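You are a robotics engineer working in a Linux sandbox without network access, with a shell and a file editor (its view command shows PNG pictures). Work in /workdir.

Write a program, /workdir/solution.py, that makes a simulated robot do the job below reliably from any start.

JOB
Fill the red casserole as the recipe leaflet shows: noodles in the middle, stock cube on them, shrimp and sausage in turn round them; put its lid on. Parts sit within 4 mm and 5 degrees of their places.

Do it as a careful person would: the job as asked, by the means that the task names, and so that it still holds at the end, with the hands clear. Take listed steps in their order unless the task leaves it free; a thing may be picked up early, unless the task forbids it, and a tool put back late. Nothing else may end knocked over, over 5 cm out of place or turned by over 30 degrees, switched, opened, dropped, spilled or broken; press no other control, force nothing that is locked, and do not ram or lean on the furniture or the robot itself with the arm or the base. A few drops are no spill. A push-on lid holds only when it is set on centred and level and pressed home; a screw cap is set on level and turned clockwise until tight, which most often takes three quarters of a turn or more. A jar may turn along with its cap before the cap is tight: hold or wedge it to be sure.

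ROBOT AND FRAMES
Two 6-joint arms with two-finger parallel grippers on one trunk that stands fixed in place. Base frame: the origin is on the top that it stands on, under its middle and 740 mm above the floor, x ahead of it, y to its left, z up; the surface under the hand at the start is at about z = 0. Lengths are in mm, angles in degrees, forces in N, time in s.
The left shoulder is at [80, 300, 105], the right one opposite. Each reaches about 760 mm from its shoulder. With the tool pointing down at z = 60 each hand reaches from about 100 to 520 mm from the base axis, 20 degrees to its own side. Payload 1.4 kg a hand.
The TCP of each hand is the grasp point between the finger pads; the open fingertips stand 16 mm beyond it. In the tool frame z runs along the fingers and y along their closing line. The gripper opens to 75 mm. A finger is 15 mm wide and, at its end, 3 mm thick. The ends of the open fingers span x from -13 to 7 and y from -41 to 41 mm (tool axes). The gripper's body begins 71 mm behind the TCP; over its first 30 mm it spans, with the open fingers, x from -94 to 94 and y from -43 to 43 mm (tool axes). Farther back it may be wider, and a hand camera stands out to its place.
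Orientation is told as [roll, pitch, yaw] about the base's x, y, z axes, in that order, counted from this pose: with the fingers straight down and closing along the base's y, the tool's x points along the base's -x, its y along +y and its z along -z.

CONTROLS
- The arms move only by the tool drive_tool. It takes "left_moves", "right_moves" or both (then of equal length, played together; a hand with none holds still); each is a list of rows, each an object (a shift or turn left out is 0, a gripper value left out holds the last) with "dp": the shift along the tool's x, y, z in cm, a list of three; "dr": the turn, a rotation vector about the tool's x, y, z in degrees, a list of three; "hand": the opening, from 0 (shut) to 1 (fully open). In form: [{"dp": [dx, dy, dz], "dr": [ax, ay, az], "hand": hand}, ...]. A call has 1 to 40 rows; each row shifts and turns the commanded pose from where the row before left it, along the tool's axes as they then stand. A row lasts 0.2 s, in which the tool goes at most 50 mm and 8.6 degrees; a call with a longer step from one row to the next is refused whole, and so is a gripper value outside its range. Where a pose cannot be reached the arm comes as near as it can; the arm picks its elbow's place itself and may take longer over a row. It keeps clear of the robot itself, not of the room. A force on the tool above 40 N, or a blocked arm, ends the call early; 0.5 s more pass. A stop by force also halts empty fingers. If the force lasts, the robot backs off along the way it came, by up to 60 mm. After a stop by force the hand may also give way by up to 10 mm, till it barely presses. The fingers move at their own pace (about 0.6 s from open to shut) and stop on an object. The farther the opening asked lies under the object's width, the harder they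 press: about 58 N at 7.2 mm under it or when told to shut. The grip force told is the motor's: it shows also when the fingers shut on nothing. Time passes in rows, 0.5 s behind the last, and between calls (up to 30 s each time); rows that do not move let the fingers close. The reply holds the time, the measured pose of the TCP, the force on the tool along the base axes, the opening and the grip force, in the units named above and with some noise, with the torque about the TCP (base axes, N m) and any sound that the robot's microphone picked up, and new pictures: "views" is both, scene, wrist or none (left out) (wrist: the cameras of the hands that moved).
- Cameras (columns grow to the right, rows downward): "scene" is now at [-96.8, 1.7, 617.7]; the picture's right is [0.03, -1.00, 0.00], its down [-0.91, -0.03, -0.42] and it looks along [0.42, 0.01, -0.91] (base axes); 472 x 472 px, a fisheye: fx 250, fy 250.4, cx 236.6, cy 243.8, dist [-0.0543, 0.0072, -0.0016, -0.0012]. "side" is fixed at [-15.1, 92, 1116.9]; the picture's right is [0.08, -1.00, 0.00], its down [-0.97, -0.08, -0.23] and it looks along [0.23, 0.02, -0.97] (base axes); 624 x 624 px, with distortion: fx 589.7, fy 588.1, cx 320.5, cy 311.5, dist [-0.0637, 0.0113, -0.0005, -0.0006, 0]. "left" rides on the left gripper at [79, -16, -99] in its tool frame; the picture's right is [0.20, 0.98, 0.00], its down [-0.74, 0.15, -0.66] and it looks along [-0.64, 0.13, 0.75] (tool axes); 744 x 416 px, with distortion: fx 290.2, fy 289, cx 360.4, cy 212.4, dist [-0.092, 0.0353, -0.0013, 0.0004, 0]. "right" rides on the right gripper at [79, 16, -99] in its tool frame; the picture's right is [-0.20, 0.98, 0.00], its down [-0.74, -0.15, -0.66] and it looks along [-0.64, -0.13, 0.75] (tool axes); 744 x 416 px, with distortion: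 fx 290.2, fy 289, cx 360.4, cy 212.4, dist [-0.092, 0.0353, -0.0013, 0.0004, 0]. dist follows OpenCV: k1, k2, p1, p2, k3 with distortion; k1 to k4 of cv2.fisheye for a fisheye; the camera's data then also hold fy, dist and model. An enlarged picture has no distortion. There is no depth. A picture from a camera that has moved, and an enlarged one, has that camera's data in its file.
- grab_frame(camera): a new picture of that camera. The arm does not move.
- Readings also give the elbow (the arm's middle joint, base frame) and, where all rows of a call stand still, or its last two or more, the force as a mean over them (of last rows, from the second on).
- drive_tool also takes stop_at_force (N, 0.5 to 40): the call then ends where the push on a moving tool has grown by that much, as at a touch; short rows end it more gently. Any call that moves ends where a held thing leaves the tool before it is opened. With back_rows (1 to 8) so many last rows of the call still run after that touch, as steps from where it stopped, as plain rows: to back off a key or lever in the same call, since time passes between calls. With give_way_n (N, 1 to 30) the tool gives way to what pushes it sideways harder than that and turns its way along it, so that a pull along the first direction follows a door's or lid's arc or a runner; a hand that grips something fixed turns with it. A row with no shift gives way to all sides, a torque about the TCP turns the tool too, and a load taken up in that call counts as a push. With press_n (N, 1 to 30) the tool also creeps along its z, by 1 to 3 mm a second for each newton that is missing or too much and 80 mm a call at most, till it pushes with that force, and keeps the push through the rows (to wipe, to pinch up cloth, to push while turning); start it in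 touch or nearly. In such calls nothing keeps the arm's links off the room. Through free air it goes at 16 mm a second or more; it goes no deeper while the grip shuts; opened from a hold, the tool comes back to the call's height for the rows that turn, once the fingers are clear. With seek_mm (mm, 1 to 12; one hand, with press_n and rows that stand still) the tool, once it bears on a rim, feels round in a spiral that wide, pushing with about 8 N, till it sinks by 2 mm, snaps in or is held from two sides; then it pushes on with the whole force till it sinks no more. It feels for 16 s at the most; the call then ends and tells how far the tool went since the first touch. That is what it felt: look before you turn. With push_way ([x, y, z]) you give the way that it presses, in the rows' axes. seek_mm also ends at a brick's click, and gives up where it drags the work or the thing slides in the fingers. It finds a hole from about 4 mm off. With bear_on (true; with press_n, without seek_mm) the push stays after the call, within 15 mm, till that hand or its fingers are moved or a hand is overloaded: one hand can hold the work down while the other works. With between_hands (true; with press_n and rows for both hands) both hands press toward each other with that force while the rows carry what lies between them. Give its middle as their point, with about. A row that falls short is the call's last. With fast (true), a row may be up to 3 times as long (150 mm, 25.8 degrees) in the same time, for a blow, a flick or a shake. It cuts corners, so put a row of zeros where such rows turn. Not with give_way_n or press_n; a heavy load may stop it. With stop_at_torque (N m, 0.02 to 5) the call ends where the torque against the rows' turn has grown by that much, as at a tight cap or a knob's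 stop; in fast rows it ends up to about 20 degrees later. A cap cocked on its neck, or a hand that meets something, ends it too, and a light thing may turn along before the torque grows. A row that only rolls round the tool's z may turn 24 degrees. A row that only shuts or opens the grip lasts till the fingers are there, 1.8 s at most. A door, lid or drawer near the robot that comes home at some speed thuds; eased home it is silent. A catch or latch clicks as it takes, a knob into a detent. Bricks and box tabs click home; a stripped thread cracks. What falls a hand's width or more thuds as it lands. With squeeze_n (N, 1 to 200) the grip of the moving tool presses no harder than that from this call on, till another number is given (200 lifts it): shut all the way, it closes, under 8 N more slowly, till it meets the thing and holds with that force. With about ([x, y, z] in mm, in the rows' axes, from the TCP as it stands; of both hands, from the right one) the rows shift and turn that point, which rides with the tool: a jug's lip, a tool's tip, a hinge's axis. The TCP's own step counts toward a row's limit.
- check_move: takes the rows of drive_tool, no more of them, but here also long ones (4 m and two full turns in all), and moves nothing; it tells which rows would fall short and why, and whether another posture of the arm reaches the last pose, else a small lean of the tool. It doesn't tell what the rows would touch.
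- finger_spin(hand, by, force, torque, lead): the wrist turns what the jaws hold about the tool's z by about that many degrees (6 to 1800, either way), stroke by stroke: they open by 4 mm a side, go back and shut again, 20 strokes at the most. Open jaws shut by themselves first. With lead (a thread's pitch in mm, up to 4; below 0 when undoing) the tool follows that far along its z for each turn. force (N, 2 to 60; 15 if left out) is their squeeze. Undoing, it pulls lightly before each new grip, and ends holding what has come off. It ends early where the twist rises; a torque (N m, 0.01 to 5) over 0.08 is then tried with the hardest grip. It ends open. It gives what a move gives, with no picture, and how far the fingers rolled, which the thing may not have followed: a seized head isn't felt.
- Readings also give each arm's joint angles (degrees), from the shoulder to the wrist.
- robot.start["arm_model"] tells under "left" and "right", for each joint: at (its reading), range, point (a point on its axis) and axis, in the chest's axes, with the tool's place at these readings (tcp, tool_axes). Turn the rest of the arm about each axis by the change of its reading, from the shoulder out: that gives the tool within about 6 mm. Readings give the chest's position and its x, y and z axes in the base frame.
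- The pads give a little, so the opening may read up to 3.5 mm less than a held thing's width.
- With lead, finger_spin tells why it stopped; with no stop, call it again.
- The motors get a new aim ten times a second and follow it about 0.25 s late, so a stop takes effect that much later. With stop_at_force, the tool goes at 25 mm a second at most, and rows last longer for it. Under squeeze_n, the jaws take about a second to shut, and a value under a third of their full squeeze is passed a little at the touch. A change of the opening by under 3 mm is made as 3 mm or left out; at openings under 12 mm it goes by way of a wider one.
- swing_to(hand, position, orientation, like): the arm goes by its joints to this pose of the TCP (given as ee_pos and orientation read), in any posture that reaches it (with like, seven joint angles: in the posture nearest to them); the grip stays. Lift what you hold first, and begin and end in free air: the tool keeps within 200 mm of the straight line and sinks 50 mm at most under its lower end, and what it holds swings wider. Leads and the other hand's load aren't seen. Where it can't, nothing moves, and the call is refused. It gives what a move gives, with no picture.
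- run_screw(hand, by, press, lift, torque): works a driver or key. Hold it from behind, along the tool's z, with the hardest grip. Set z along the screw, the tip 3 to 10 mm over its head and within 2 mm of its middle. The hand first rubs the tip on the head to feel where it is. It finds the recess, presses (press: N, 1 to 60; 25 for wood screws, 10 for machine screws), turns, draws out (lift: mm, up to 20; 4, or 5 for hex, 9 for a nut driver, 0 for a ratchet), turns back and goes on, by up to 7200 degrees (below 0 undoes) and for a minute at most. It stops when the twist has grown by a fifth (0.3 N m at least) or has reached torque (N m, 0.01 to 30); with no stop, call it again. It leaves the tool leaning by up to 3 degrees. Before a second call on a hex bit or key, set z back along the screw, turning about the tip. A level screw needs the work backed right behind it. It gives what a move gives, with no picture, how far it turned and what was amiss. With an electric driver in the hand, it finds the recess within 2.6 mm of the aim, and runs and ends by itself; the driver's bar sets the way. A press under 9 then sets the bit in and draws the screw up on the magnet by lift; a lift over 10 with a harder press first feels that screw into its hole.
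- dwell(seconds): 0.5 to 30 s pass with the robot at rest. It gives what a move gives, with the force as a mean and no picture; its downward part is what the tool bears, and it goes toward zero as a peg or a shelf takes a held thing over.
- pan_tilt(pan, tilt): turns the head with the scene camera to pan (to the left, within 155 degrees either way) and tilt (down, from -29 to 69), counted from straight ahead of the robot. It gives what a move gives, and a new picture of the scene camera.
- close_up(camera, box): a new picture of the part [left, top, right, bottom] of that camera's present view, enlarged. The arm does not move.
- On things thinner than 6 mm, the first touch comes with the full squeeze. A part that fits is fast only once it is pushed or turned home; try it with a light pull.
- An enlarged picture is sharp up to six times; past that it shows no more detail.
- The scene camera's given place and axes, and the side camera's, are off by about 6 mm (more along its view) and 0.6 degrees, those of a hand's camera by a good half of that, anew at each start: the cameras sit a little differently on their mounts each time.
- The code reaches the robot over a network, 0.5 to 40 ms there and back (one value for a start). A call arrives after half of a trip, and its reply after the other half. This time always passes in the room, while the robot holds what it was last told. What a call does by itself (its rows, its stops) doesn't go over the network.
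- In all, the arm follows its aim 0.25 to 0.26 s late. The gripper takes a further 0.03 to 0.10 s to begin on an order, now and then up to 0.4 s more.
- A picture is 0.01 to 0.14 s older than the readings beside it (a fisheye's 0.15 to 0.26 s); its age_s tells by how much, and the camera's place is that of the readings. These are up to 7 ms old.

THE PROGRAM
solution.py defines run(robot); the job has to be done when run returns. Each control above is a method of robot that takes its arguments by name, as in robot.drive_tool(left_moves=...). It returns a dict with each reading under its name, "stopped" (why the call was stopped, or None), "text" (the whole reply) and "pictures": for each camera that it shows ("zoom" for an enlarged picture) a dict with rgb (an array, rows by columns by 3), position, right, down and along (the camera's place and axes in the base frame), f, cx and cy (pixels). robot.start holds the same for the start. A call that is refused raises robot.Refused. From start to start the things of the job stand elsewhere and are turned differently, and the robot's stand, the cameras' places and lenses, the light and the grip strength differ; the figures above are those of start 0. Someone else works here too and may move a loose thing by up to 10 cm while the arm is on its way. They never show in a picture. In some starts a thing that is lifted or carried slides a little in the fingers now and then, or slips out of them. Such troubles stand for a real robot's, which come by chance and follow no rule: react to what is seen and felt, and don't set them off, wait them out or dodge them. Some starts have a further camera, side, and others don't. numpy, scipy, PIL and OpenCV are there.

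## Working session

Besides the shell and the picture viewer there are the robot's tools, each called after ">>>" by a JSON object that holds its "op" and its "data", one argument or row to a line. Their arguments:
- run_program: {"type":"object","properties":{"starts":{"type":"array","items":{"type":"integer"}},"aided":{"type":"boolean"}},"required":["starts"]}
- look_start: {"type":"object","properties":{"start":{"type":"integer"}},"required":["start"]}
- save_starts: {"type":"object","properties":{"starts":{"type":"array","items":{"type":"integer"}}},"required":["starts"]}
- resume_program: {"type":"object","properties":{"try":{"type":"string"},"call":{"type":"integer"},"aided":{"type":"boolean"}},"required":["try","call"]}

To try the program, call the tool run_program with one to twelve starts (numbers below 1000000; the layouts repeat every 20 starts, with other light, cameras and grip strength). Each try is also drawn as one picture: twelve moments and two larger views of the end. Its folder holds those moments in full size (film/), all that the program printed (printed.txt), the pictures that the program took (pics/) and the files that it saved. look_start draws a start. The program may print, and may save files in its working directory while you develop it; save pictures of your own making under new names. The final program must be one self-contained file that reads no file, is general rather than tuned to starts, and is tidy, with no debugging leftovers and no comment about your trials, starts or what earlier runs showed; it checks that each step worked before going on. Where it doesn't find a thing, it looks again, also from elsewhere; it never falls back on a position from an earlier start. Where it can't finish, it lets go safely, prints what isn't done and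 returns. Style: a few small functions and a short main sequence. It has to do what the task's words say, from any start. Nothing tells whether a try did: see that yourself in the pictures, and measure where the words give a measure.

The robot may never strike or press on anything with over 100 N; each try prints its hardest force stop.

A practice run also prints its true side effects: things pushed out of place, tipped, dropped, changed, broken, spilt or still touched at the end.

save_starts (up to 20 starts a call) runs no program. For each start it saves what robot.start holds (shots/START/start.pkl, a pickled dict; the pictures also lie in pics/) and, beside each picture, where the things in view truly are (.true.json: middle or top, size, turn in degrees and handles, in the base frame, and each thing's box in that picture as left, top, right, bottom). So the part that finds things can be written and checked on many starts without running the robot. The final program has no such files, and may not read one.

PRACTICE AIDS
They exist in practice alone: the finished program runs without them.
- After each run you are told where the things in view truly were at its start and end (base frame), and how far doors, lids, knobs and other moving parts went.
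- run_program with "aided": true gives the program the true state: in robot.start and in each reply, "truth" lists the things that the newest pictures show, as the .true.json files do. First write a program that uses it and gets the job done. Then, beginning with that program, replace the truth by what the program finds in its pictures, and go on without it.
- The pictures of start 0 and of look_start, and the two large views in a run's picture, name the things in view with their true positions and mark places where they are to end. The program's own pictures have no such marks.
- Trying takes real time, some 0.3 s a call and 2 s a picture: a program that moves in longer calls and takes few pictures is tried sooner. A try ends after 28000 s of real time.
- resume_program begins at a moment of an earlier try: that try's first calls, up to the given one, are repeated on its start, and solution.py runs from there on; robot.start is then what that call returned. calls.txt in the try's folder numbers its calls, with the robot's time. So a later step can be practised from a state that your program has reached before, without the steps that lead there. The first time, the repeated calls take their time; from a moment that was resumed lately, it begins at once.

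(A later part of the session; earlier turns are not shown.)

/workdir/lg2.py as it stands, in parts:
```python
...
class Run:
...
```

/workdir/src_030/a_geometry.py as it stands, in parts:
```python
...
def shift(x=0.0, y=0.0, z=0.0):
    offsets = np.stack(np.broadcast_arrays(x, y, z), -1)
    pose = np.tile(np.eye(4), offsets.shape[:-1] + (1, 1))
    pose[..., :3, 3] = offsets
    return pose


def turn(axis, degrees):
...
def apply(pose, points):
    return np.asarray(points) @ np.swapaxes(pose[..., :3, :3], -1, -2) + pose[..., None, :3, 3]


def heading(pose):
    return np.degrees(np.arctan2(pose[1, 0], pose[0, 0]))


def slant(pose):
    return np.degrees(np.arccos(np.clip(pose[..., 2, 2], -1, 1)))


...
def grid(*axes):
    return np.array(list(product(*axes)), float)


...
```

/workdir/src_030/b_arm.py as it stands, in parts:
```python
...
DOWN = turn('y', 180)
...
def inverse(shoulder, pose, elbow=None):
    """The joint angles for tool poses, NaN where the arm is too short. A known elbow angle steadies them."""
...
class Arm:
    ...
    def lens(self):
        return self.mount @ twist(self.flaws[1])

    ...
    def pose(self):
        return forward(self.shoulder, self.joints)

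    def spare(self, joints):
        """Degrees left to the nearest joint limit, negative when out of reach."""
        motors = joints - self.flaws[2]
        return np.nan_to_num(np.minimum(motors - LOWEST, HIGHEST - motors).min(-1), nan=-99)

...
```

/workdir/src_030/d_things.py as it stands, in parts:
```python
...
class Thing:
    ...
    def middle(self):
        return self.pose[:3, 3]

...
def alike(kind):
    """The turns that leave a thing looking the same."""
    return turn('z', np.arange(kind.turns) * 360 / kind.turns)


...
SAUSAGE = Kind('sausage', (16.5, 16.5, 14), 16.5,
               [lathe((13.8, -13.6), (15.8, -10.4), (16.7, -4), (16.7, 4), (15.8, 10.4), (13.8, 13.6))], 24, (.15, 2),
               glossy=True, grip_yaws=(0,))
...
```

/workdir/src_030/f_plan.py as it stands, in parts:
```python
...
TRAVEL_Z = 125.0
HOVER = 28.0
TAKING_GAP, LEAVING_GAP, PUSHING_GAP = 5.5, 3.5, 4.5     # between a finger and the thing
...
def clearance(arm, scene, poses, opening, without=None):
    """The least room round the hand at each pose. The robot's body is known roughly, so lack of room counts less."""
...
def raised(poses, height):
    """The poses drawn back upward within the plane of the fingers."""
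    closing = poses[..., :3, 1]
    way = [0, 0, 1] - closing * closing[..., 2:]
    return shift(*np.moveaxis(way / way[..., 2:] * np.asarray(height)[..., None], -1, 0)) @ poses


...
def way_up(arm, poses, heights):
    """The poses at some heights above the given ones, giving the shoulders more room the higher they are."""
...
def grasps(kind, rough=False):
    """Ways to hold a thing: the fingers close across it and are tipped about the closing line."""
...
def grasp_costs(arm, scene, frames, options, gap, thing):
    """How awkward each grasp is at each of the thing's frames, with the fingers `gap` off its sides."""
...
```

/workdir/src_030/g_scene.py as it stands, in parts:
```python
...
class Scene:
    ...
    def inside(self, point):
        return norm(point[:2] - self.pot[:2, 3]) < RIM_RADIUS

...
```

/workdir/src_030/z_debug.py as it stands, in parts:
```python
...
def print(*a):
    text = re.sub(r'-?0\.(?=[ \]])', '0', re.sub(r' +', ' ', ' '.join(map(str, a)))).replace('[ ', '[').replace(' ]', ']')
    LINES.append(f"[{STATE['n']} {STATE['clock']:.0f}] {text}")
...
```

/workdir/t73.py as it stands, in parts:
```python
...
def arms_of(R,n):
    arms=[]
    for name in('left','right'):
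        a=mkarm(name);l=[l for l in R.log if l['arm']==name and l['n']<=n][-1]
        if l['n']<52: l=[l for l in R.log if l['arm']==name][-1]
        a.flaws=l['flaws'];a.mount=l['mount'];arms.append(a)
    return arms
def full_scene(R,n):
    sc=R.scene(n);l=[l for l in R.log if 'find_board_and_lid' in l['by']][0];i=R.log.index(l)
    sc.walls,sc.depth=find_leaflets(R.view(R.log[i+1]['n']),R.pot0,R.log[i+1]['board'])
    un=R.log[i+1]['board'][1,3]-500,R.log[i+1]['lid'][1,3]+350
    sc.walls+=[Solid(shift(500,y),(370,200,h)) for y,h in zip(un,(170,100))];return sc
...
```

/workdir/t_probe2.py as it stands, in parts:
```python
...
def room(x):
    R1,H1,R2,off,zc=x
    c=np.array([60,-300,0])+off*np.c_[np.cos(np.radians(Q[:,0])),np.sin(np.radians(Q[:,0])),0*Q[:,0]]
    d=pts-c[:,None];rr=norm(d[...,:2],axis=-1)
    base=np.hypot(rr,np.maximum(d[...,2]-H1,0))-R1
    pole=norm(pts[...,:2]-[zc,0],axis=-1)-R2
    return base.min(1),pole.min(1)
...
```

```bash
cd /workdir; sed -n 160,226p runs/030_start79/dbg.txt | cut -c1-170
```

```text
[682 1021]  insp sa0.9<1.2 -0.9 0.0 0 t180>
[688 1029] no0.38 no0.49 sh0.25 sh0.49 sh0.32 sh0.19 sa0.13 sa0.29 sa0.48
[691 1029]  move sausage [132. -217. 16.] right 83 -> [225. -104. 26.] 0.0
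[694 1041]  size sausage [3.2 -2.1 0.2] 0.99
[707 1055]  meas sau L tilt 44.0 q 0.65 <-1.3 -2.4 6.6 -1 t90>
[707 1055]  hover [-0.6 4.1 -6.1 -44.3 0 0.1] cost 96 tool 20.0
[714 1070]  meas sau L tilt 0.0 q 0.65 <-1.5 -4.3 6.3 -2 t90>
[714 1070]  hover [0.1 1.2 1.6 44.3 -0.2 0.3] cost 93 tool 10.0
[720 1085]  meas sau L tilt 17.0 q 0.68 <-1.2 -6.1 8.8 -3 t90>
[720 1085]  hover [-0.5 1.8 -2.5 15.6 7.8 0.6] cost 88 tool 12.0
[728 1102]  meas sau L tilt 12.0 q 0.79 <-0.7 -1.4 -3.0 -10 t90>
[728 1102]  hover [1.8 1.4 12.5 18.5 18.6 9.] cost 118 tool 11.0
[728 1102] Looking again: the fingers have no room beside the sausage
[737 1116]  ring [0.6 -0.5 1.3 0 -0.1 0.5] 104
[746 1116]  insp sa0.9<1.0 -1.3 0.1 0 t180>
[747 1124] no0.46 no0.52 sh0.30 sh0.51 sh0.22 sh0.15 sa0.24 sa0.39 sa0.57
[748 1124]  move sausage [134. -216. 20] right 65 -> [180 -29. 27.] 64.0
[751 1134]  size sausage [0.1 -4.3 -3.5] 0.99
[786 1134] Looking again: the fingers have no room beside the sausage
[794 1149]  ring [0.8 -0.6 1.3 0 -0.1 0.5] 102
[803 1149]  insp sa0.9<1.0 -1.5 0.1 0 t180>
[804 1157] no0.50 no0.59 sh0.36 sh0.48 sh0.17 sh0.15 sa0.27 sa0.45 sa0.64
[844 1157]  move sausage [134. -220 17.] right 291 -> [180 -29. 27.] 64.0
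[846 1166]  size sausage [0 0.7 0] 0.99
[877 1182]  meas sau L tilt 0.0 q 0.65 <-1.4 -1.0 8.2 -0 t90>
[877 1182]  hover [0.1 3.2 -7.7 0 0 0.5] cost 154 tool 28.0
[883 1197]  meas sau L tilt 22.0 q 0.7 <0.2 -3.4 0.5 5 t90>
[883 1197]  hover [-1.9 2.2 7.7 -22.2 3.2 -4.4] cost 128 tool 0.0
[890 1212]  meas sau L tilt 0.0 q 0.81 <0.4 -3.2 0.6 4 t90>
[890 1212]  hover [-0.1 -0.1 -0.1 22.2 -2.5 0.5] cost 118 tool 10.0
[899 1230]  meas sau L tilt 0.0 q 0.53 <-0.4 1.4 0.3 1 t90>
[899 1230]  hover [1.5 -4.4 0.2 0 0 2.6] cost 85 tool 20.0
[899 1230] Looking again: the fingers have no room beside the sausage
[908 1244]  ring [0.5 -0.5 1.4 0 -0.2 0.5] 103
[917 1244]  insp sa0.9<1.0 -1.1 0.1 0 t180>
[918 1252] no0.41 no0.53 sh0.28 sh0.50 sh0.23 sh0.16 sa0.17 sa0.32 sa0.52
[924 1252]  move sausage [134. -218. 17.] right 126 -> [225. -104. 26.] 0.0
[927 1261]  size sausage [0.9 -0.1 0] 0.99
[954 1276]  meas sau L tilt 44.0 q 0.64 <-1.1 -2.5 6.8 -1 t90>
[954 1276]  hover [-0.7 3.9 -6.4 -44.4 -0.2 1.] cost 155 tool 20.0
[961 1290]  meas sau L tilt 16.0 q 0.65 <-0.9 -5.1 7.3 -2 t90>
[961 1290]  hover [-0.4 2.2 1.4 59.2 5.4 3.3] cost 151 tool 10.0
[967 1304]  meas sau L tilt 10.0 q 0.64 <-0.1 -6.1 3.3 -7 t90>
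[967 1304]  hover [-1.3 2. 3.5 -16.3 5. 4.] cost 134 tool 7.0
[973 1320]  meas sau L tilt 14.0 q 0.6 <0.6 -6.3 2.0 -10 t90>
[973 1320]  hover [-0.9 0.1 1.2 0.8 4. 2.6] cost 122 tool 15.0
[983 1329]  grip 33.4 of 27.2 left [-1.5 -2. -1.2 -1.1 1.2 0.2] <-0.4 -6.3 2.0 -8 t90> <2.6 -6.3 2.0 -19 t90>
[984 1329] Looking again: the fingers missed the sausage
[993 1344]  ring [0.4 -0.5 1.5 0 -0.1 0.5] 104
[1002 1344]  insp sa0.9<1.0 -1.0 0.2 0 t180>
[1003 1352] no0.38 no0.54 sh0.28 sh0.55 sh0.25 sh0.16 sa0.15 sa0.30 sa0.51
[1010 1352]  move sausage [133. -211. 15.] right 113 -> [240 -44. 27.] 64.0
[1013 1363]  size sausage [3.2 -9. 1.5] 0.99
[1050 1363] Looking again: the fingers have no room beside the sausage
[1058 1378]  ring [0.6 -0.3 1.4 0 -0.1 0.5] 102
[1067 1378]  insp sa0.9<1.2 -1.1 0.2 0 t180>
[1068 1386] no0.38 no0.53 sh0.29 sh0.53 sh0.23 sh0.17 sa0.20 sa0.37 sa0.53
[1091 1386]  move sausage [136. -220 16.] right 175 -> [240 -44. 26.] 0.0
[1093 1395]  size sausage [-0.1 0.1 0] 0.99
[1115 1409]  meas sau L tilt 46.0 q 0.64 <-0.8 -2.4 8.1 88 t90>
[1115 1409]  hover [0.8 5.1 -7.6 46.3 -0.4 2.] cost 175 tool 20.0
[1118 1409] Looking again: the sausage is out of reach
[1127 1425]  ring [0.5 -0.2 1.3 0 -0.1 0.5] 102
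[1136 1425]  insp sa0.9<1.2 -0.8 0.2 0 t180>
[1137 1433] no0.39 no0.51 sh0.26 sh0.50 sh0.21 sh0.19 sa0.13 sa0.31 sa0.46
[1140 1433] Looking again: the sausage is out of reach
[1147 1441]  ring [0.3 -0.3 1.3 0 -0.1 0.5] 103
```

```bash
cd /workdir; sed -n 80,160p runs/030_start52/dbg.txt | cut -c1-150
```

```text
[349 508]  held [-1.2 -1. -1. 0.6 1.1 1.4] 0.78 39.0 <0.3 2.7 -1.5 -0 t1>
[359 520]  down [-0.4 -0.3 1.2 -0.1 0 0.1] error [0 0 0] <2.8 2.7 0.5 -0 t1> <2.8 2.7 -0.5 1 t0>
[365 524] no0.36 no0.66 sh0.25 sh0.25 sh0.19
[366 524]  move shrimp [273. -78. 17.] left 49 -> [434. 223. 12.] 0.0
[368 535]  size shrimp [-0.9 0.9 0.1] 0.89
[374 548]  meas shr tilt 0.0 q 0.85 <1.6 0.3 1.3 0 t0>
[374 548]  hover [1.4 -0.5 -2. 0 0 0.6] cost 47 tool 41.0
[384 558]  grip 39.2 of 41.8 left [-1.9 -1.8 0 0 -0.3 0] <1.6 0.3 1.3 0 t0> <0.6 -0.7 1.3 1 t0>
[387 565]  held [-0.3 1.1 -1.8 -2.5 -0.2 0.6] 0.66 39.2 <1.7 0.3 0.1 1 t0>
[387 565]  ring [-0.3 1.1 -0.4 0 0 0] 47
[388 568] STOP stopped in row 6 (left hand): the held thing left the tool; the commanded pose is now the measured one [] [-15.9 5.1 129.4 7.7 -15.9 -1
[389 569] Looking again: the left arm was stopped: stopped in row 6 (left hand): the held thing left the tool; the commanded pose is now the measured 
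[405 583]  ring [-0.1 -1.1 0.1 -0.1 0.2 0.1] 107
[411 583]  insp sh0.8<0.7 -0.4 -0.6 -1 t0>
[412 589] no0.38 no0.63 sh0.20 sh0.30 sh0.27 sh14.77
[413 589]  move shrimp [430 203. 13.] left 89 -> [345. -20 16.] 0.0
[415 596]  size shrimp [-0.3 -0.1 -0.2] 0.85
[421 609]  meas shr tilt 0.0 q 0.84 <0.9 0.6 -0.2 -2 t0>
[421 609]  hover [0.4 -0.8 -0.2 0 0 0.3] cost 88 tool 34.0
[431 619]  grip 28.7 of 35.1 left [-1.6 -1.1 0 0.2 0.2 -0.3] <0.9 0.6 -0.2 -2 t0> <6.9 -2.5 -0.2 19 t0>
[432 621] STOP stopped in row 5 (left hand): the held thing left the tool; the commanded pose is now the measured one [] [-17.3 2.7 103.3 41.5 -9.3 -1
[433 622] Looking again: the left arm was stopped: stopped in row 5 (left hand): the held thing left the tool; the commanded pose is now the measured 
[449 636]  ring [0.1 -1. 0.2 -0.1 0.2 0] 107
[455 636]  insp sh0.8<0.7 -0.6 -0.6 0 t0>
[456 642] no0.36 no0.67 sh0.23 sh0.29 sh0.28 sh19.96
[457 642]  move shrimp [436. 195. 13.] left 81 -> [345. -20 16.] 0.0
[459 648]  size shrimp [-0.1 -0.5 -0.1] 0.86
[465 661]  meas shr tilt 0.0 q 0.77 <1.5 0.3 1.0 -1 t0>
[465 661]  hover [-0.7 -0.3 -1.4 0 0 1.1] cost 81 tool 34.0
[475 674]  grip 28.1 of 35.1 left [-2.4 -0.9 -1.2 0 -0.2 0.5] <1.5 0.3 1.0 -1 t0> <1.5 -2.7 2.0 -6 t2>
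[478 681] Looking again: the shrimp has slipped out
[493 694]  ring [-0.2 -1.1 0 -0.1 0.2 0.2] 107
[499 694]  insp sh0.8<0.7 0.2 -0.5 1 t0>
[500 700] no0.37 no0.62 sh0.30 sh0.28 sh0.26 sh19.43
[501 700]  move shrimp [436. 191. 13.] left 81 -> [345. -20 16.] 0.0
[503 706]  size shrimp [-0.3 0.2 -0.1] 0.87
[510 720]  meas shr tilt 0.0 q 0.74 <1.6 0.5 0.8 -1 t0>
[510 720]  hover [-0.6 -0.5 -1.3 0 0 0.8] cost 81 tool 34.0
[520 733]  grip 28.1 of 35.1 left [-1.9 -1.5 -0.9 0 -0.2 0.3] <1.6 0.5 0.8 -1 t0> <0.5 -2.5 0.8 -6 t1>
[523 740] Looking again: the shrimp has slipped out
[538 752]  ring [0 -1.2 0.1 -0.1 0.2 0.1] 100
[544 752]  insp sh0.8<-0.1 -0.2 -0.6 0 t0>
[545 759] no0.38 no0.63 sh0.31 sh0.29 sh0.28 sh19.34
[546 759]  move shrimp [435. 185. 13.] left 84 -> [345. -20 16.] 0.0
[548 764]  size shrimp [-0.7 0 -0.1] 0.89
[553 775]  meas shr tilt 0.0 q 0.73 <0.6 0.6 0.1 -1 t0>
[553 775]  hover [0 -0.8 -0.5 0 0 0.5] cost 83 tool 34.0
[564 787]  grip 26.9 of 35.1 left [-1.4 -1.2 -0.8 -0.3 -0.2 0.6] <0.6 0.6 0.1 -1 t0> <-1.5 -3.4 1.1 -3 t2>
[565 789] STOP stopped in row 5 (left hand): the held thing left the tool; the commanded pose is now the measured one [] [-22.4 4.1 101.2 43. -16.7 -2
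[566 790] Looking again: the left arm was stopped: stopped in row 5 (left hand): the held thing left the tool; the commanded pose is now the measured 
[582 804]  ring [0 -0.6 0 -0.1 0.2 0] 104
[588 804]  insp sh0.8<-0.0 0.6 -0.6 0 t0>
[589 810] no0.35 no0.63 sh0.22 sh0.32 sh0.28 sh19.74
[590 810]  move shrimp [434. 180 13.] left 89 -> [345. -20 16.] 0.0
[592 816]  size shrimp [-0.3 0.2 -0.1] 0.88
[599 830]  meas shr tilt 0.0 q 0.72 <0.5 1.5 0.7 -1 t0>
[599 830]  hover [-0.3 -1. -1.2 0 0 0.2] cost 89 tool 34.0
[608 839]  grip 29.8 of 35.1 left [-1.6 -1.8 -1. 0 0.1 0.3] <0.5 1.5 0.7 -1 t0> <-1.6 -2.5 1.7 -8 t2>
[609 841] STOP stopped in row 4 (left hand): the held thing left the tool; the commanded pose is now the measured one [] [-22.1 4.7 100.7 43.7 -18. -2
[610 842] Looking again: the left arm was stopped: stopped in row 4 (left hand): the held thing left the tool; the commanded pose is now the measured 
[626 856]  ring [-0.2 -0.7 -0.1 -0.1 0.2 0] 102
[632 856]  insp sh0.9<0.2 0.6 -0.6 -1 t0>
[633 862] no0.35 no0.66 sh0.33 sh0.31 sh0.27 sh19.34
[634 862]  move shrimp [432. 176. 13.] left 86 -> [345. -20 16.] 0.0
[636 868]  size shrimp [-0.3 -0.1 -0.1] 0.87
[642 881]  meas shr tilt 0.0 q 0.73 <0.5 1.4 0.3 -2 t0>
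[642 881]  hover [-0.1 -0.7 -0.8 0 0 1.2] cost 86 tool 34.0
[652 895]  grip 28.4 of 35.1 left [-1.4 -1.5 -0.5 -0.1 0.1 0.5] <0.5 1.4 0.3 -2 t0> <-0.5 -2.6 0.3 -5 t0>
[655 901] Looking again: the shrimp has slipped out
[670 914]  ring [0 -1.1 0 -0.1 0.2 0.2] 105
[676 914]  insp sh0.9<-0.2 0.1 -0.6 -0 t0>
[677 920] no0.38 no0.63 sh0.26 sh0.23 sh0.33 sh19.84
[678 920]  move shrimp [431. 171. 13.] left 91 -> [195. -20 8.] 0.0
[680 926]  size shrimp [0.3 0.5 -0.1] 0.87
[685 937]  meas shr tilt 0.0 q 0.76 <-0.1 0.0 0.3 -1 t0>
[685 937]  hover [-0.5 -0.4 -0.8 0 0 0.2] cost 91 tool 34.0
[694 946]  grip 33.5 of 37.9 left [-1.4 -1.1 -0.7 0.1 0.2 0.2] <-0.1 0.0 0.3 -1 t0> <-1.1 -2.9 0.3 -1 t0>
[697 953]  held [0.3 -1.7 -0.2 -1.4 -1.1 0.6] 0.9 33.5 <-2.5 -0.9 0.4 -1 t1>
[703 962]  down [-0.2 0.1 1.2 0 0.3 0] error [-0.2 0.1 1.] <-2.9 0.1 2.5 -0 t1> <-1.9 0.1 -0.5 -0 t0>
[706 970]  ring [-0.3 -1.4 -0.1 -0.1 0.2 0.2] 107
[711 970]  insp sh0.9<0.4 -0.1 -1.3 0 t0>
```

```bash
cd /workdir; cat t70.py t71.py lg2.py; python3 t70.py 030_start79 690 730
```

```text
import sys
from lg2 import *
R=Run(sys.argv[1])
for l in R.log:
    if int(sys.argv[2])<=l['n']<=int(sys.argv[3]): print(l['n'],l['by'][-3:],l['arm'],l['file'].split('/')[-1])
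import sys
from lg2 import *
R=Run(sys.argv[1])
ims=[]
for n in map(int,sys.argv[4:]):
    v=R.view(n);ims.append((str(n),v.rgb))
sheet(ims,int(sys.argv[2]),int(sys.argv[3]),int(int(sys.argv[3])*.7))
from lg import *
KN['casserole lid']=KNOB
def kind_of(kd):
    k={k.name:k for k in (NOODLES,SHRIMP,SAUSAGE,CUBE,KNOB,PEPPER)}.get(kd[0],OTHER)
    return POSTURES[k][1] if kd[1] else k
class Run:
    def __init__(s,name):
        s.dir=f'/workdir/runs/{name}';s.log=pickle.load(open(s.dir+'/log.pkl','rb'));s.by={l['n']:l for l in s.log}
        for l,f in zip(s.log,sorted(glob.glob(s.dir+'/pics/*_zoom.png'),key=lambda f:int(f.split('/')[-1].split('_')[0]))): l['file']=f
        s.pot0=[l['pot'] for l in s.log if l['pot'] is not None][0]
        T=[t for l in s.log for t in (l['truth'] or []) if t['name']=='red casserole']
        if T: P=shift(*T[0]['centre'][:2])@turn('z',T[0]['yaw']);P=min(P@turn('z',[0,180]),key=lambda p:difference(p,s.pot0)[1]);s.T=shift(*(s.pot0-P)[:3,3])   # truth -> program frame (shift only)
        if T: s.Tr=s.pot0@inv(P)
    def view(s,n):
        l=s.by[n];rgb=cv2.imread(l['file'])[...,::-1]
        st=cv2.imread(f"{s.dir}/pics/000_{l.get('arm') or 'scene'}.png")[...,::-1];st=st[st.min(2)>40]
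        return View(dict(neutral=np.median(np.log(st+12.)@WARM),rgb=rgb,f=l['focal'],cx=l['centre'][0],cy=l['centre'][1]),l['pose'],[apply(l['tool'],f) for f in fingers(l['opening'])] if l.get('arm') else [])
    def truth(s,n,rot=True):
        return [(KN[t['name']],(s.Tr if rot else s.T)@shift(*t['centre'])@turn('z',t['yaw']),t['tilt']) for t in s.by[n]['truth'] if t['name'] in KN]
    def scene(s,n):
        l=s.by[n];sc=Scene.__new__(Scene);sc.pot,sc.board,sc.lid=l['pot'],l['board'],l['lid'];sc.things=[Thing(kind_of(k),p) for k,p in l['things']];sc.walls=[];sc.failures=[];sc.stops=[];return sc
def rebuild(R):
    sc=Scene.__new__(Scene);l=R.log[3];sc.pot=R.pot0;wide=R.view(R.log[2]['n']);sc.things=[]
    sc.find_board_and_lid(wide);sc.walls,sc.depth=find_leaflets(wide,sc.pot,sc.board);return sc,wide
694 ['reach_for', 'size_up', 'look_down'] right 748_zoom.png
707 ['bring', 'transfer', 'reach_for'] right 761_zoom.png
714 ['bring', 'transfer', 'reach_for'] right 769_zoom.png
720 ['bring', 'transfer', 'reach_for'] right 775_zoom.png
728 ['bring', 'transfer', 'reach_for'] right 783_zoom.png
```

```bash
cd /workdir; python3 t71.py 030_start79 3 500 694 707 714 720 728 899
```

```text
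(no output)
```

View /workdir/v/a.png

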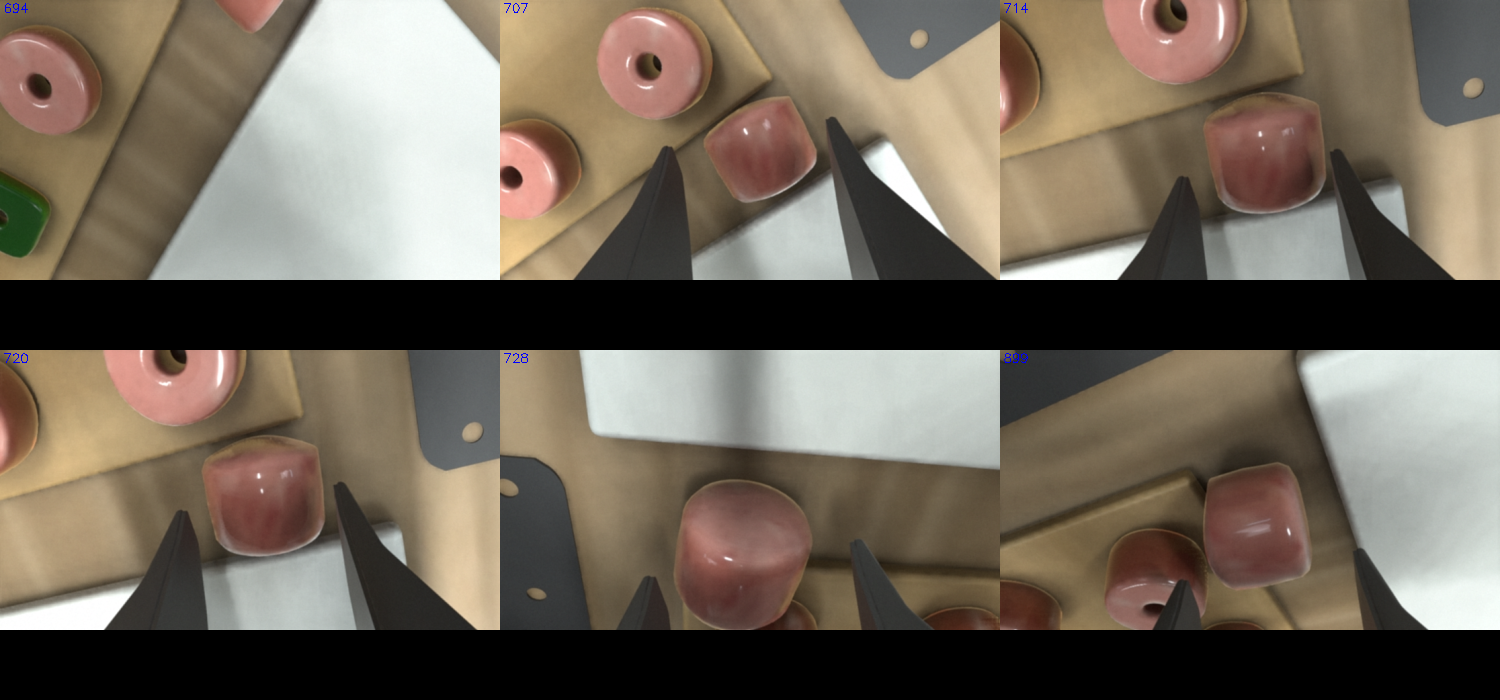

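```bash
cd /workdir; cat > t82.py <<'E'
# where does the aimed point fall in overhead views
import sys,glob
from lg2 import *
import json
for d in sorted(glob.glob('runs/030_*'))+sorted(glob.glob('runs/029_*')):
    R=Run(d.split('/')[-1]);out=[]
    for l in R.log:
        if l['arm'] and l['by'][-1]=='look_down':
            p=apply(inv(l['pose']),l['at'][None])[0];a=np.degrees(np.arctan2(p[:2],p[2]))
            if abs(a[1])>24: out.append((l['n'],l['by'][-2][:4],a.round().tolist(),l['at'][:2].round().tolist()))
    print(d,out)
E
python3 t82.py
```

```text
src_019/f_plan.py:159:def overhead(arm, scene, point, distances=(230, 260, 300), bearings=(25, 0)):
src_019/f_plan.py:161:    oblique, spin, distance, bearing = grid(range(-30, 50, 5), range(-90, 91, 30), distances, bearings).T
src_019/f_plan.py:164:    poses = sight @ turn('y', bearing) @ turn('x', 7 * arm.side) @ shift(*-arm.lens[:3, 3])
src_019/f_plan.py:168:    costs = np.where(good, np.abs(oblique) + distance / 20 + np.abs(spin) / 15 - bearing / 2 + 12, np.inf)
src_bak_1830/f_plan.py:178:def overhead(arm, scene, point, distances=(230, 260, 300), bearings=(25, 0)):
src_bak_1830/f_plan.py:180:    oblique, spin, distance, bearing = grid(range(-30, 50, 5), range(-90, 91, 30), distances, bearings).T
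src_bak_1830/f_plan.py:183:    poses = sight @ turn('y', bearing) @ turn('x', 7 * arm.side) @ shift(*-arm.lens[:3, 3])
src_bak_1830/f_plan.py:187:    costs = np.where(good, np.abs(oblique) + distance / 20 + np.abs(spin) / 15 - bearing / 2 + 12, np.inf)
runs/030_start51 []
runs/030_start52 []
runs/030_start55 []
runs/030_start56 []
runs/030_start60 []
runs/030_start62 []
runs/030_start63 [(258, 'size', [-8.0, -38.0], [128.0, -203.0]), (828, 'size', [-10.0, -39.0], [149.0, -286.0])]
runs/030_start66 []
runs/030_start68 [(792, 'size', [-9.0, -38.0], [101.0, -170.0])]
runs/030_start69 []
runs/030_start73 []
runs/030_start79 [(694, 'size', [-9.0, -41.0], [132.0, -217.0]), (751, 'size', [-8.0, -40.0], [134.0, -216.0]), (846, 'size', [-8.0, -40.0], [134.0, -220.0]), (927, 'size', [-9.0, -41.0], [134.0, -218.0]), (1013, 'size', [-8.0, -38.0], [133.0, -211.0]), (1093, 'size', [-9.0, -40.0], [136.0, -220.0])]
runs/029_start41 []
runs/029_start44 []
runs/029_start45 [(821, 'size', [9.0, -40.0], [183.0, 198.0])]
runs/029_start47 []
runs/029_start48 []
runs/029_start50 []
runs/029_start51 []
runs/029_start52 []
runs/029_start54 [(742, 'size', [-10.0, -39.0], [168.0, -295.0])]
runs/029_start57 []
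runs/029_start58 []
runs/029_start59 [(849, 'size', [-9.0, -38.0], [138.0, -207.0])]
```

```bash
cd /workdir; cat > t83.py <<'E'
from t73 import *
R=Run('030_start79');n=694;sc=full_scene(R,n);arms=arms_of(R,n);a=arms[1]
def oh(arm, scene, point, distances=(230, 260, 300), bearings=(25, 0),ob=range(-30, 50, 5),spins=range(-90, 91, 30)):
    oblique, spin, distance, bearing = grid(ob, spins, distances, bearings).T
    swing = np.degrees(np.arctan2(point[1] - arm.origin[1, 3], point[0] - arm.origin[0, 3]))
    sight = shift(*point) @ turn('z', swing) @ turn('y', 180 - oblique) @ turn('z', spin) @ shift(z=-distance)
    poses = sight @ turn('y', bearing) @ turn('x', 7 * arm.side) @ shift(*-arm.lens[:3, 3])
    joints = inverse(arm.shoulder, poses)
    good = (arm.spare(joints) > 2) & (poses[:, 2, 3] > TRAVEL_Z - 15)
    good[good] = clearance(arm, scene, poses[good], 75) > 12
    costs = np.where(good, np.abs(oblique) + distance / 20 + np.abs(spin) / 15 - bearing / 2 + 12, np.inf)
    i=costs.argmin();return round(costs[i],0),int(oblique[i]),int(spin[i]),int(distance[i]),int(bearing[i])
for p in [(132,-217),(149,-286),(101,-170),(89,-162),(110,-200),(160,-250),(168,-295),(180,-300),(130,-120),(100,-100),(80,-130)]:
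    p=np.r_[p,17.]
    print(p[:2],oh(a,sc,p),oh(a,sc,p,bearings=(25,)),oh(a,sc,p,bearings=(25,13)),oh(a,sc,p,bearings=(25,13),ob=range(-45,50,5),distances=(230,260,300,330)),'L',oh(arms[0],sc,p,bearings=(25,13)))
E
python3 t83.py
```

```text
[ 132. -217.] (np.float64(24.0), 0, 0, 230, 0) (np.float64(inf), -30, -90, 230, 25) (np.float64(21.0), 0, 60, 230, 13) (np.float64(21.0), 0, 60, 230, 13) L (np.float64(22.0), 5, -90, 230, 25)
[ 149. -286.] (np.float64(24.0), 0, 0, 230, 0) (np.float64(inf), -30, -90, 230, 25) (np.float64(inf), -30, -90, 230, 25) (np.float64(inf), -45, -90, 230, 25) L (np.float64(37.0), 20, -90, 230, 25)
[ 101. -170.] (np.float64(17.0), 0, 90, 230, 25) (np.float64(17.0), 0, 90, 230, 25) (np.float64(17.0), 0, 90, 230, 25) (np.float64(17.0), 0, 90, 230, 25) L (np.float64(17.0), 0, -90, 230, 25)
[  89. -162.] (np.float64(17.0), 0, 90, 230, 25) (np.float64(17.0), 0, 90, 230, 25) (np.float64(17.0), 0, 90, 230, 25) (np.float64(17.0), 0, 90, 230, 25) L (np.float64(17.0), 0, -90, 230, 25)
[ 110. -200.] (np.float64(24.0), 0, 0, 230, 0) (np.float64(inf), -30, -90, 230, 25) (np.float64(21.0), 0, 60, 230, 13) (np.float64(21.0), 0, 60, 230, 13) L (np.float64(24.0), 5, -90, 260, 25)
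[ 160. -250.] (np.float64(24.0), 0, 0, 230, 0) (np.float64(inf), -30, -90, 230, 25) (np.float64(24.0), 5, 30, 230, 13) (np.float64(24.0), 5, 30, 230, 13) L (np.float64(32.0), 15, -90, 230, 25)
[ 168. -295.] (np.float64(24.0), 0, 0, 230, 0) (np.float64(inf), -30, -90, 230, 25) (np.float64(27.0), 10, 0, 230, 13) (np.float64(27.0), 10, 0, 230, 13) L (np.float64(37.0), 20, -90, 230, 25)
[ 180. -300.] (np.float64(24.0), 0, 0, 230, 0) (np.float64(inf), -30, -90, 230, 25) (np.float64(27.0), 10, 0, 230, 13) (np.float64(27.0), 10, 0, 230, 13) L (np.float64(37.0), 20, -90, 230, 25)
[ 130. -120.] (np.float64(17.0), 0, 90, 230, 25) (np.float64(17.0), 0, 90, 230, 25) (np.float64(17.0), 0, 90, 230, 25) (np.float64(17.0), 0, 90, 230, 25) L (np.float64(17.0), 0, -90, 230, 25)
[ 100. -100.] (np.float64(17.0), 0, 90, 230, 25) (np.float64(17.0), 0, 90, 230, 25) (np.float64(17.0), 0, 90, 230, 25) (np.float64(17.0), 0, 90, 230, 25) L (np.float64(17.0), 0, -90, 230, 25)
[  80. -130.] (np.float64(17.0), 0, 90, 230, 25) (np.float64(17.0), 0, 90, 230, 25) (np.float64(17.0), 0, 90, 230, 25) (np.float64(17.0), 0, 90, 230, 25) L (np.float64(17.0), 0, -90, 230, 25)
```

```bash
cd /workdir; cat >> t83.py <<'E'
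print()
for p in [(132,-217),(149,-286),(150,-300),(140,-250),(160,-250),(168,-295),(180,-300)]:
    p=np.r_[p,17.]
    print(p[:2],oh(a,sc,p,bearings=(25,15,8)),oh(a,sc,p,bearings=(25,15,8),spins=range(-105,106,15)),oh(a,sc,p,bearings=(25,15,5),spins=range(-105,106,15)))
n=[l['n'] for l in R.log if l['n']>1140][0];sc=full_scene(R,n);arms=arms_of(R,n)
t=min((t for t in sc.things if t.kind.family is SAUSAGE),key=lambda t:t.middle[0]);print(t.middle,heading(t.pose),slant(t.pose),t.kind.upright is not None)
print([(x.kind.name[:5],x.middle.round()) for x in sc.things if not sc.inside(x.middle)],sc.board[:3,3])
o=grasps(t.kind,True);fr=t.pose@alike(t.kind)
for a in arms:
    c=grasp_costs(a,sc,fr,o,TAKING_GAP,t);print(a.name,np.isfinite(c).sum(),np.sort(c.ravel())[:12].round())
    P=fr[:,None]@np.array([g.pose for g in o]);sp=np.minimum(*(a.spare(inverse(a.shoulder,raised(P,h))) for h in (0,14)));print('reach',(sp>1).sum(1))
    for w in range(2):
      for k in np.flatnonzero(sp[w]>1):
        lad=way_up(a,P[w,k][None],(0,HOVER,60,95));room=clearance(a,sc,lad,o[k].width+11,t)
        if room[0]>-12: print('  ',w,k,round(heading(P[w,k])),round(float(slant(P[w,k]@DOWN))),room.ravel().round(),a.spare(inverse(a.shoulder,lad)).ravel().round())
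E
python3 t83.py | tail -n +13 | cut -c1-170 | head -70
```

```text
[ 132. -217.] (np.float64(22.0), 0, 30, 230, 8) (np.float64(22.0), 0, 30, 230, 8) (np.float64(21.0), 0, 0, 230, 5)
[ 149. -286.] (np.float64(24.0), 5, 0, 230, 8) (np.float64(24.0), 5, 0, 230, 8) (np.float64(21.0), 0, 0, 230, 5)
[ 150. -300.] (np.float64(24.0), 5, 0, 230, 8) (np.float64(24.0), 5, 0, 230, 8) (np.float64(21.0), 0, 0, 230, 5)
[ 140. -250.] (np.float64(22.0), 0, 30, 230, 8) (np.float64(22.0), 0, 30, 230, 8) (np.float64(21.0), 0, 0, 230, 5)
[ 160. -250.] (np.float64(22.0), 0, 30, 230, 8) (np.float64(22.0), 0, 30, 230, 8) (np.float64(21.0), 0, 0, 230, 5)
[ 168. -295.] (np.float64(24.0), 5, 0, 230, 8) (np.float64(24.0), 5, 0, 230, 8) (np.float64(21.0), 0, 0, 230, 5)
[ 180. -300.] (np.float64(24.0), 5, 0, 230, 8) (np.float64(24.0), 5, 0, 230, 8) (np.float64(21.0), 0, 0, 230, 5)
[ 137.4 -214.7    8.9] -1.9649036626972811 46.298690564888794 True
[('thing', array([ 142., -259.,   14.])), ('thing', array([ 146., -321.,   14.])), ('sausa', array([ 137., -215.,    9.])), ('thing', array([ 207., -259.,   15.])), ('sto
left 0 [inf inf inf inf inf inf inf inf inf inf inf inf]
reach [0 0]
right 3 [ 34. 251. 279.  inf  inf  inf  inf  inf  inf  inf  inf  inf]
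reach [28 37]
   0 14 -91 26 [-4. -4.  3. 20.] [10. 16. 22. 24.]
   0 16 -92 18 [ 0.  3.  5. 20.] [13. 19. 21. 21.]
   0 31 -161 55 [-12.  -3.  -6.   5.] [ 4. 12. 11. 16.]
   0 34 -139 36 [-12.  -3.   7.  20.] [19. 21. 11.  4.]
   0 36 -135 33 [-11.   1.  19.  20.] [24. 19.  9.  0.]
   0 40 -119 46 [-7. -2. -0. 18.] [ 7. 13. 14. 23.]
   0 42 -114 35 [-5. -1.  2. 20.] [11. 18. 17. 20.]
   0 44 -112 28 [-5.  0.  3. 20.] [14. 21. 18. 17.]
   0 46 -110 21 [-5.  1.  7. 20.] [18. 24. 17. 14.]
   1 33 41 36 [-11.  -8.  -1.   3.] [5. 9. 2. 0.]
   1 45 70 21 [-8. -6. -5. 15.] [ 8. 15.  7.  5.]
   1 47 71 17 [-6. -7. -2. 20.] [8. 9. 7. 1.]
   1 51 112 35 [-12. -18. -19.   4.] [ 3.  7. 13. 19.]
```

```bash
cd /workdir; sed -n 14,36p runs/030_start60/dbg.txt | cut -c1-150; echo ...; sed -n 84,100p runs/030_start60/dbg.txt | cut -c1-260
```

```text
[94 143] no0.35
[95 143]  move noodle block [569. -139. 12.] right 49 -> [300 -43. 21.] 0.0
[97 152]  size noodle block [-1.3 -1.2 -0.2] 0.75
[103 162]  meas noo tilt 0.0 q 0.72 <-1.0 0.0 1.9 0 t0>
[103 162]  hover [-0.6 0.8 -1.7 0 0 -0.3] cost 48 tool 34.0
[113 175]  grip 43.3 of 64.0 left [2.5 0.6 0.9 -0.2 0.7 0.5] <-1.0 0.0 1.9 0 t0> <-2.0 1.0 1.9 -26 t0>
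[116 182]  held [1.1 -0.3 2.2 -0.9 0.3 -0.6] 0.33 43.3 <-0.7 0.8 1.4 -25 t0>
[123 189]  LACK [-3.3 -5.5 -10.4 -0.3] 1.8
[123 189] Looking again: the right hand does not get down
[138 217]  ring [-0.1 0.8 1. 0 0.1 0] 93
[139 217]  insp no0.7<1.2 0.5 0.7 0 t0>
[140 222] no0.58
[141 222]  move noodle block [456. -136. 12.] right 28 -> [263. 193. 17.] 0.0
[143 226]  size noodle block [-7.6 1.3 0] 0.82
[149 238]  meas noo tilt 0.0 q 0.59 <-2.3 0.4 -0.2 -0 t6>
[149 238]  hover [-0.4 1.8 5.2 0 0 0.3] cost 26 tool 28.0
[154 243]  grip 43.7 of 46.0 left [0.2 -0.2 0.8 0.3 0.4 0.1] <-2.3 0.4 -0.2 -0 t6> <-2.3 0.4 -0.2 -0 t7>
[157 250]  held [0 1.7 -3.1 -5.8 0.6 0.9] 0.86 43.7 <-1.8 0.3 -0.3 -1 t10>
[157 250]  ring [-0.2 0.1 -0.2 0 0 -0.8] 45
[172 268]  LACK [-1.1 -5.6 -10.6 0] -2.6
[172 268] Looking again: the right hand does not get down
[187 299]  ring [0.3 0.2 0.2 -0.1 0 0] 97
[188 299]  insp no0.8<0.3 -0.4 1.0 -0 t0>
...
[368 568]  move shrimp [117. -88. 17.] right 35 -> [291. 81. 12.] 0.0
[370 574]  size shrimp [-2.4 -3. 0.1] 0.88
[375 583]  meas shr tilt 0.0 q 0.87 <1.3 -0.1 -1.8 1 t0>
[375 583]  hover [0.2 -1. 1. 0 0 -1.] cost 34 tool 0.0
[380 588]  grip 38.9 of 41.3 left [-0.7 -0.3 -0.2 0.2 0.4 0.2] <1.3 -0.1 -1.8 1 t0> <-0.8 0.9 -1.8 3 t1>
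[383 595]  held [0.4 0.1 -1.8 -0.2 -0.9 2.9] 0.86 38.9 <-0.7 0.1 0.0 2 t9>
[383 595]  ring [0.6 0.1 -0.1 0 0 0.4] 91
[393 606]  LACK [-0.8 0.8 -2.8 0.2] 5.8
[394 606] STOP stopped in row 1 (right hand): the force on the tool passed its limit at 40 N (the readings are from after the stop); the commanded pose is now the measured one [] [59.5 54.4 53.4 73.1 -4.4 -37.] [60 52. 52.6 75.4 -2.6 -36.2]
[395 607] Looking again: the right arm was stopped: stopped in row 1 (right hand): the force on the tool passed its limit at 40 N (the readings are from after the stop); the commanded pose is now the measured one
[411 625]  ring [0.1 1. 0.7 -0.1 0.1 -0.1] 94
[416 625]  insp sh0.9<0.9 1.6 -0.6 0 t0>
[417 631] no0.69 no0.26 sh0.22 sh0.27 sh0.33
[418 631]  move shrimp [208. -93. 17.] right 77 -> [180 -103. 16.] 0.0
[420 640]  size shrimp [2.1 0.4 0.2] 0.89
[426 656]  meas shr tilt 0.0 q 0.86 <-0.1 0.1 -1.3 2 t0>
[426 656]  hover [-0.5 0.1 0.4 0 0 -0.9] cost 76 tool 0.0
```

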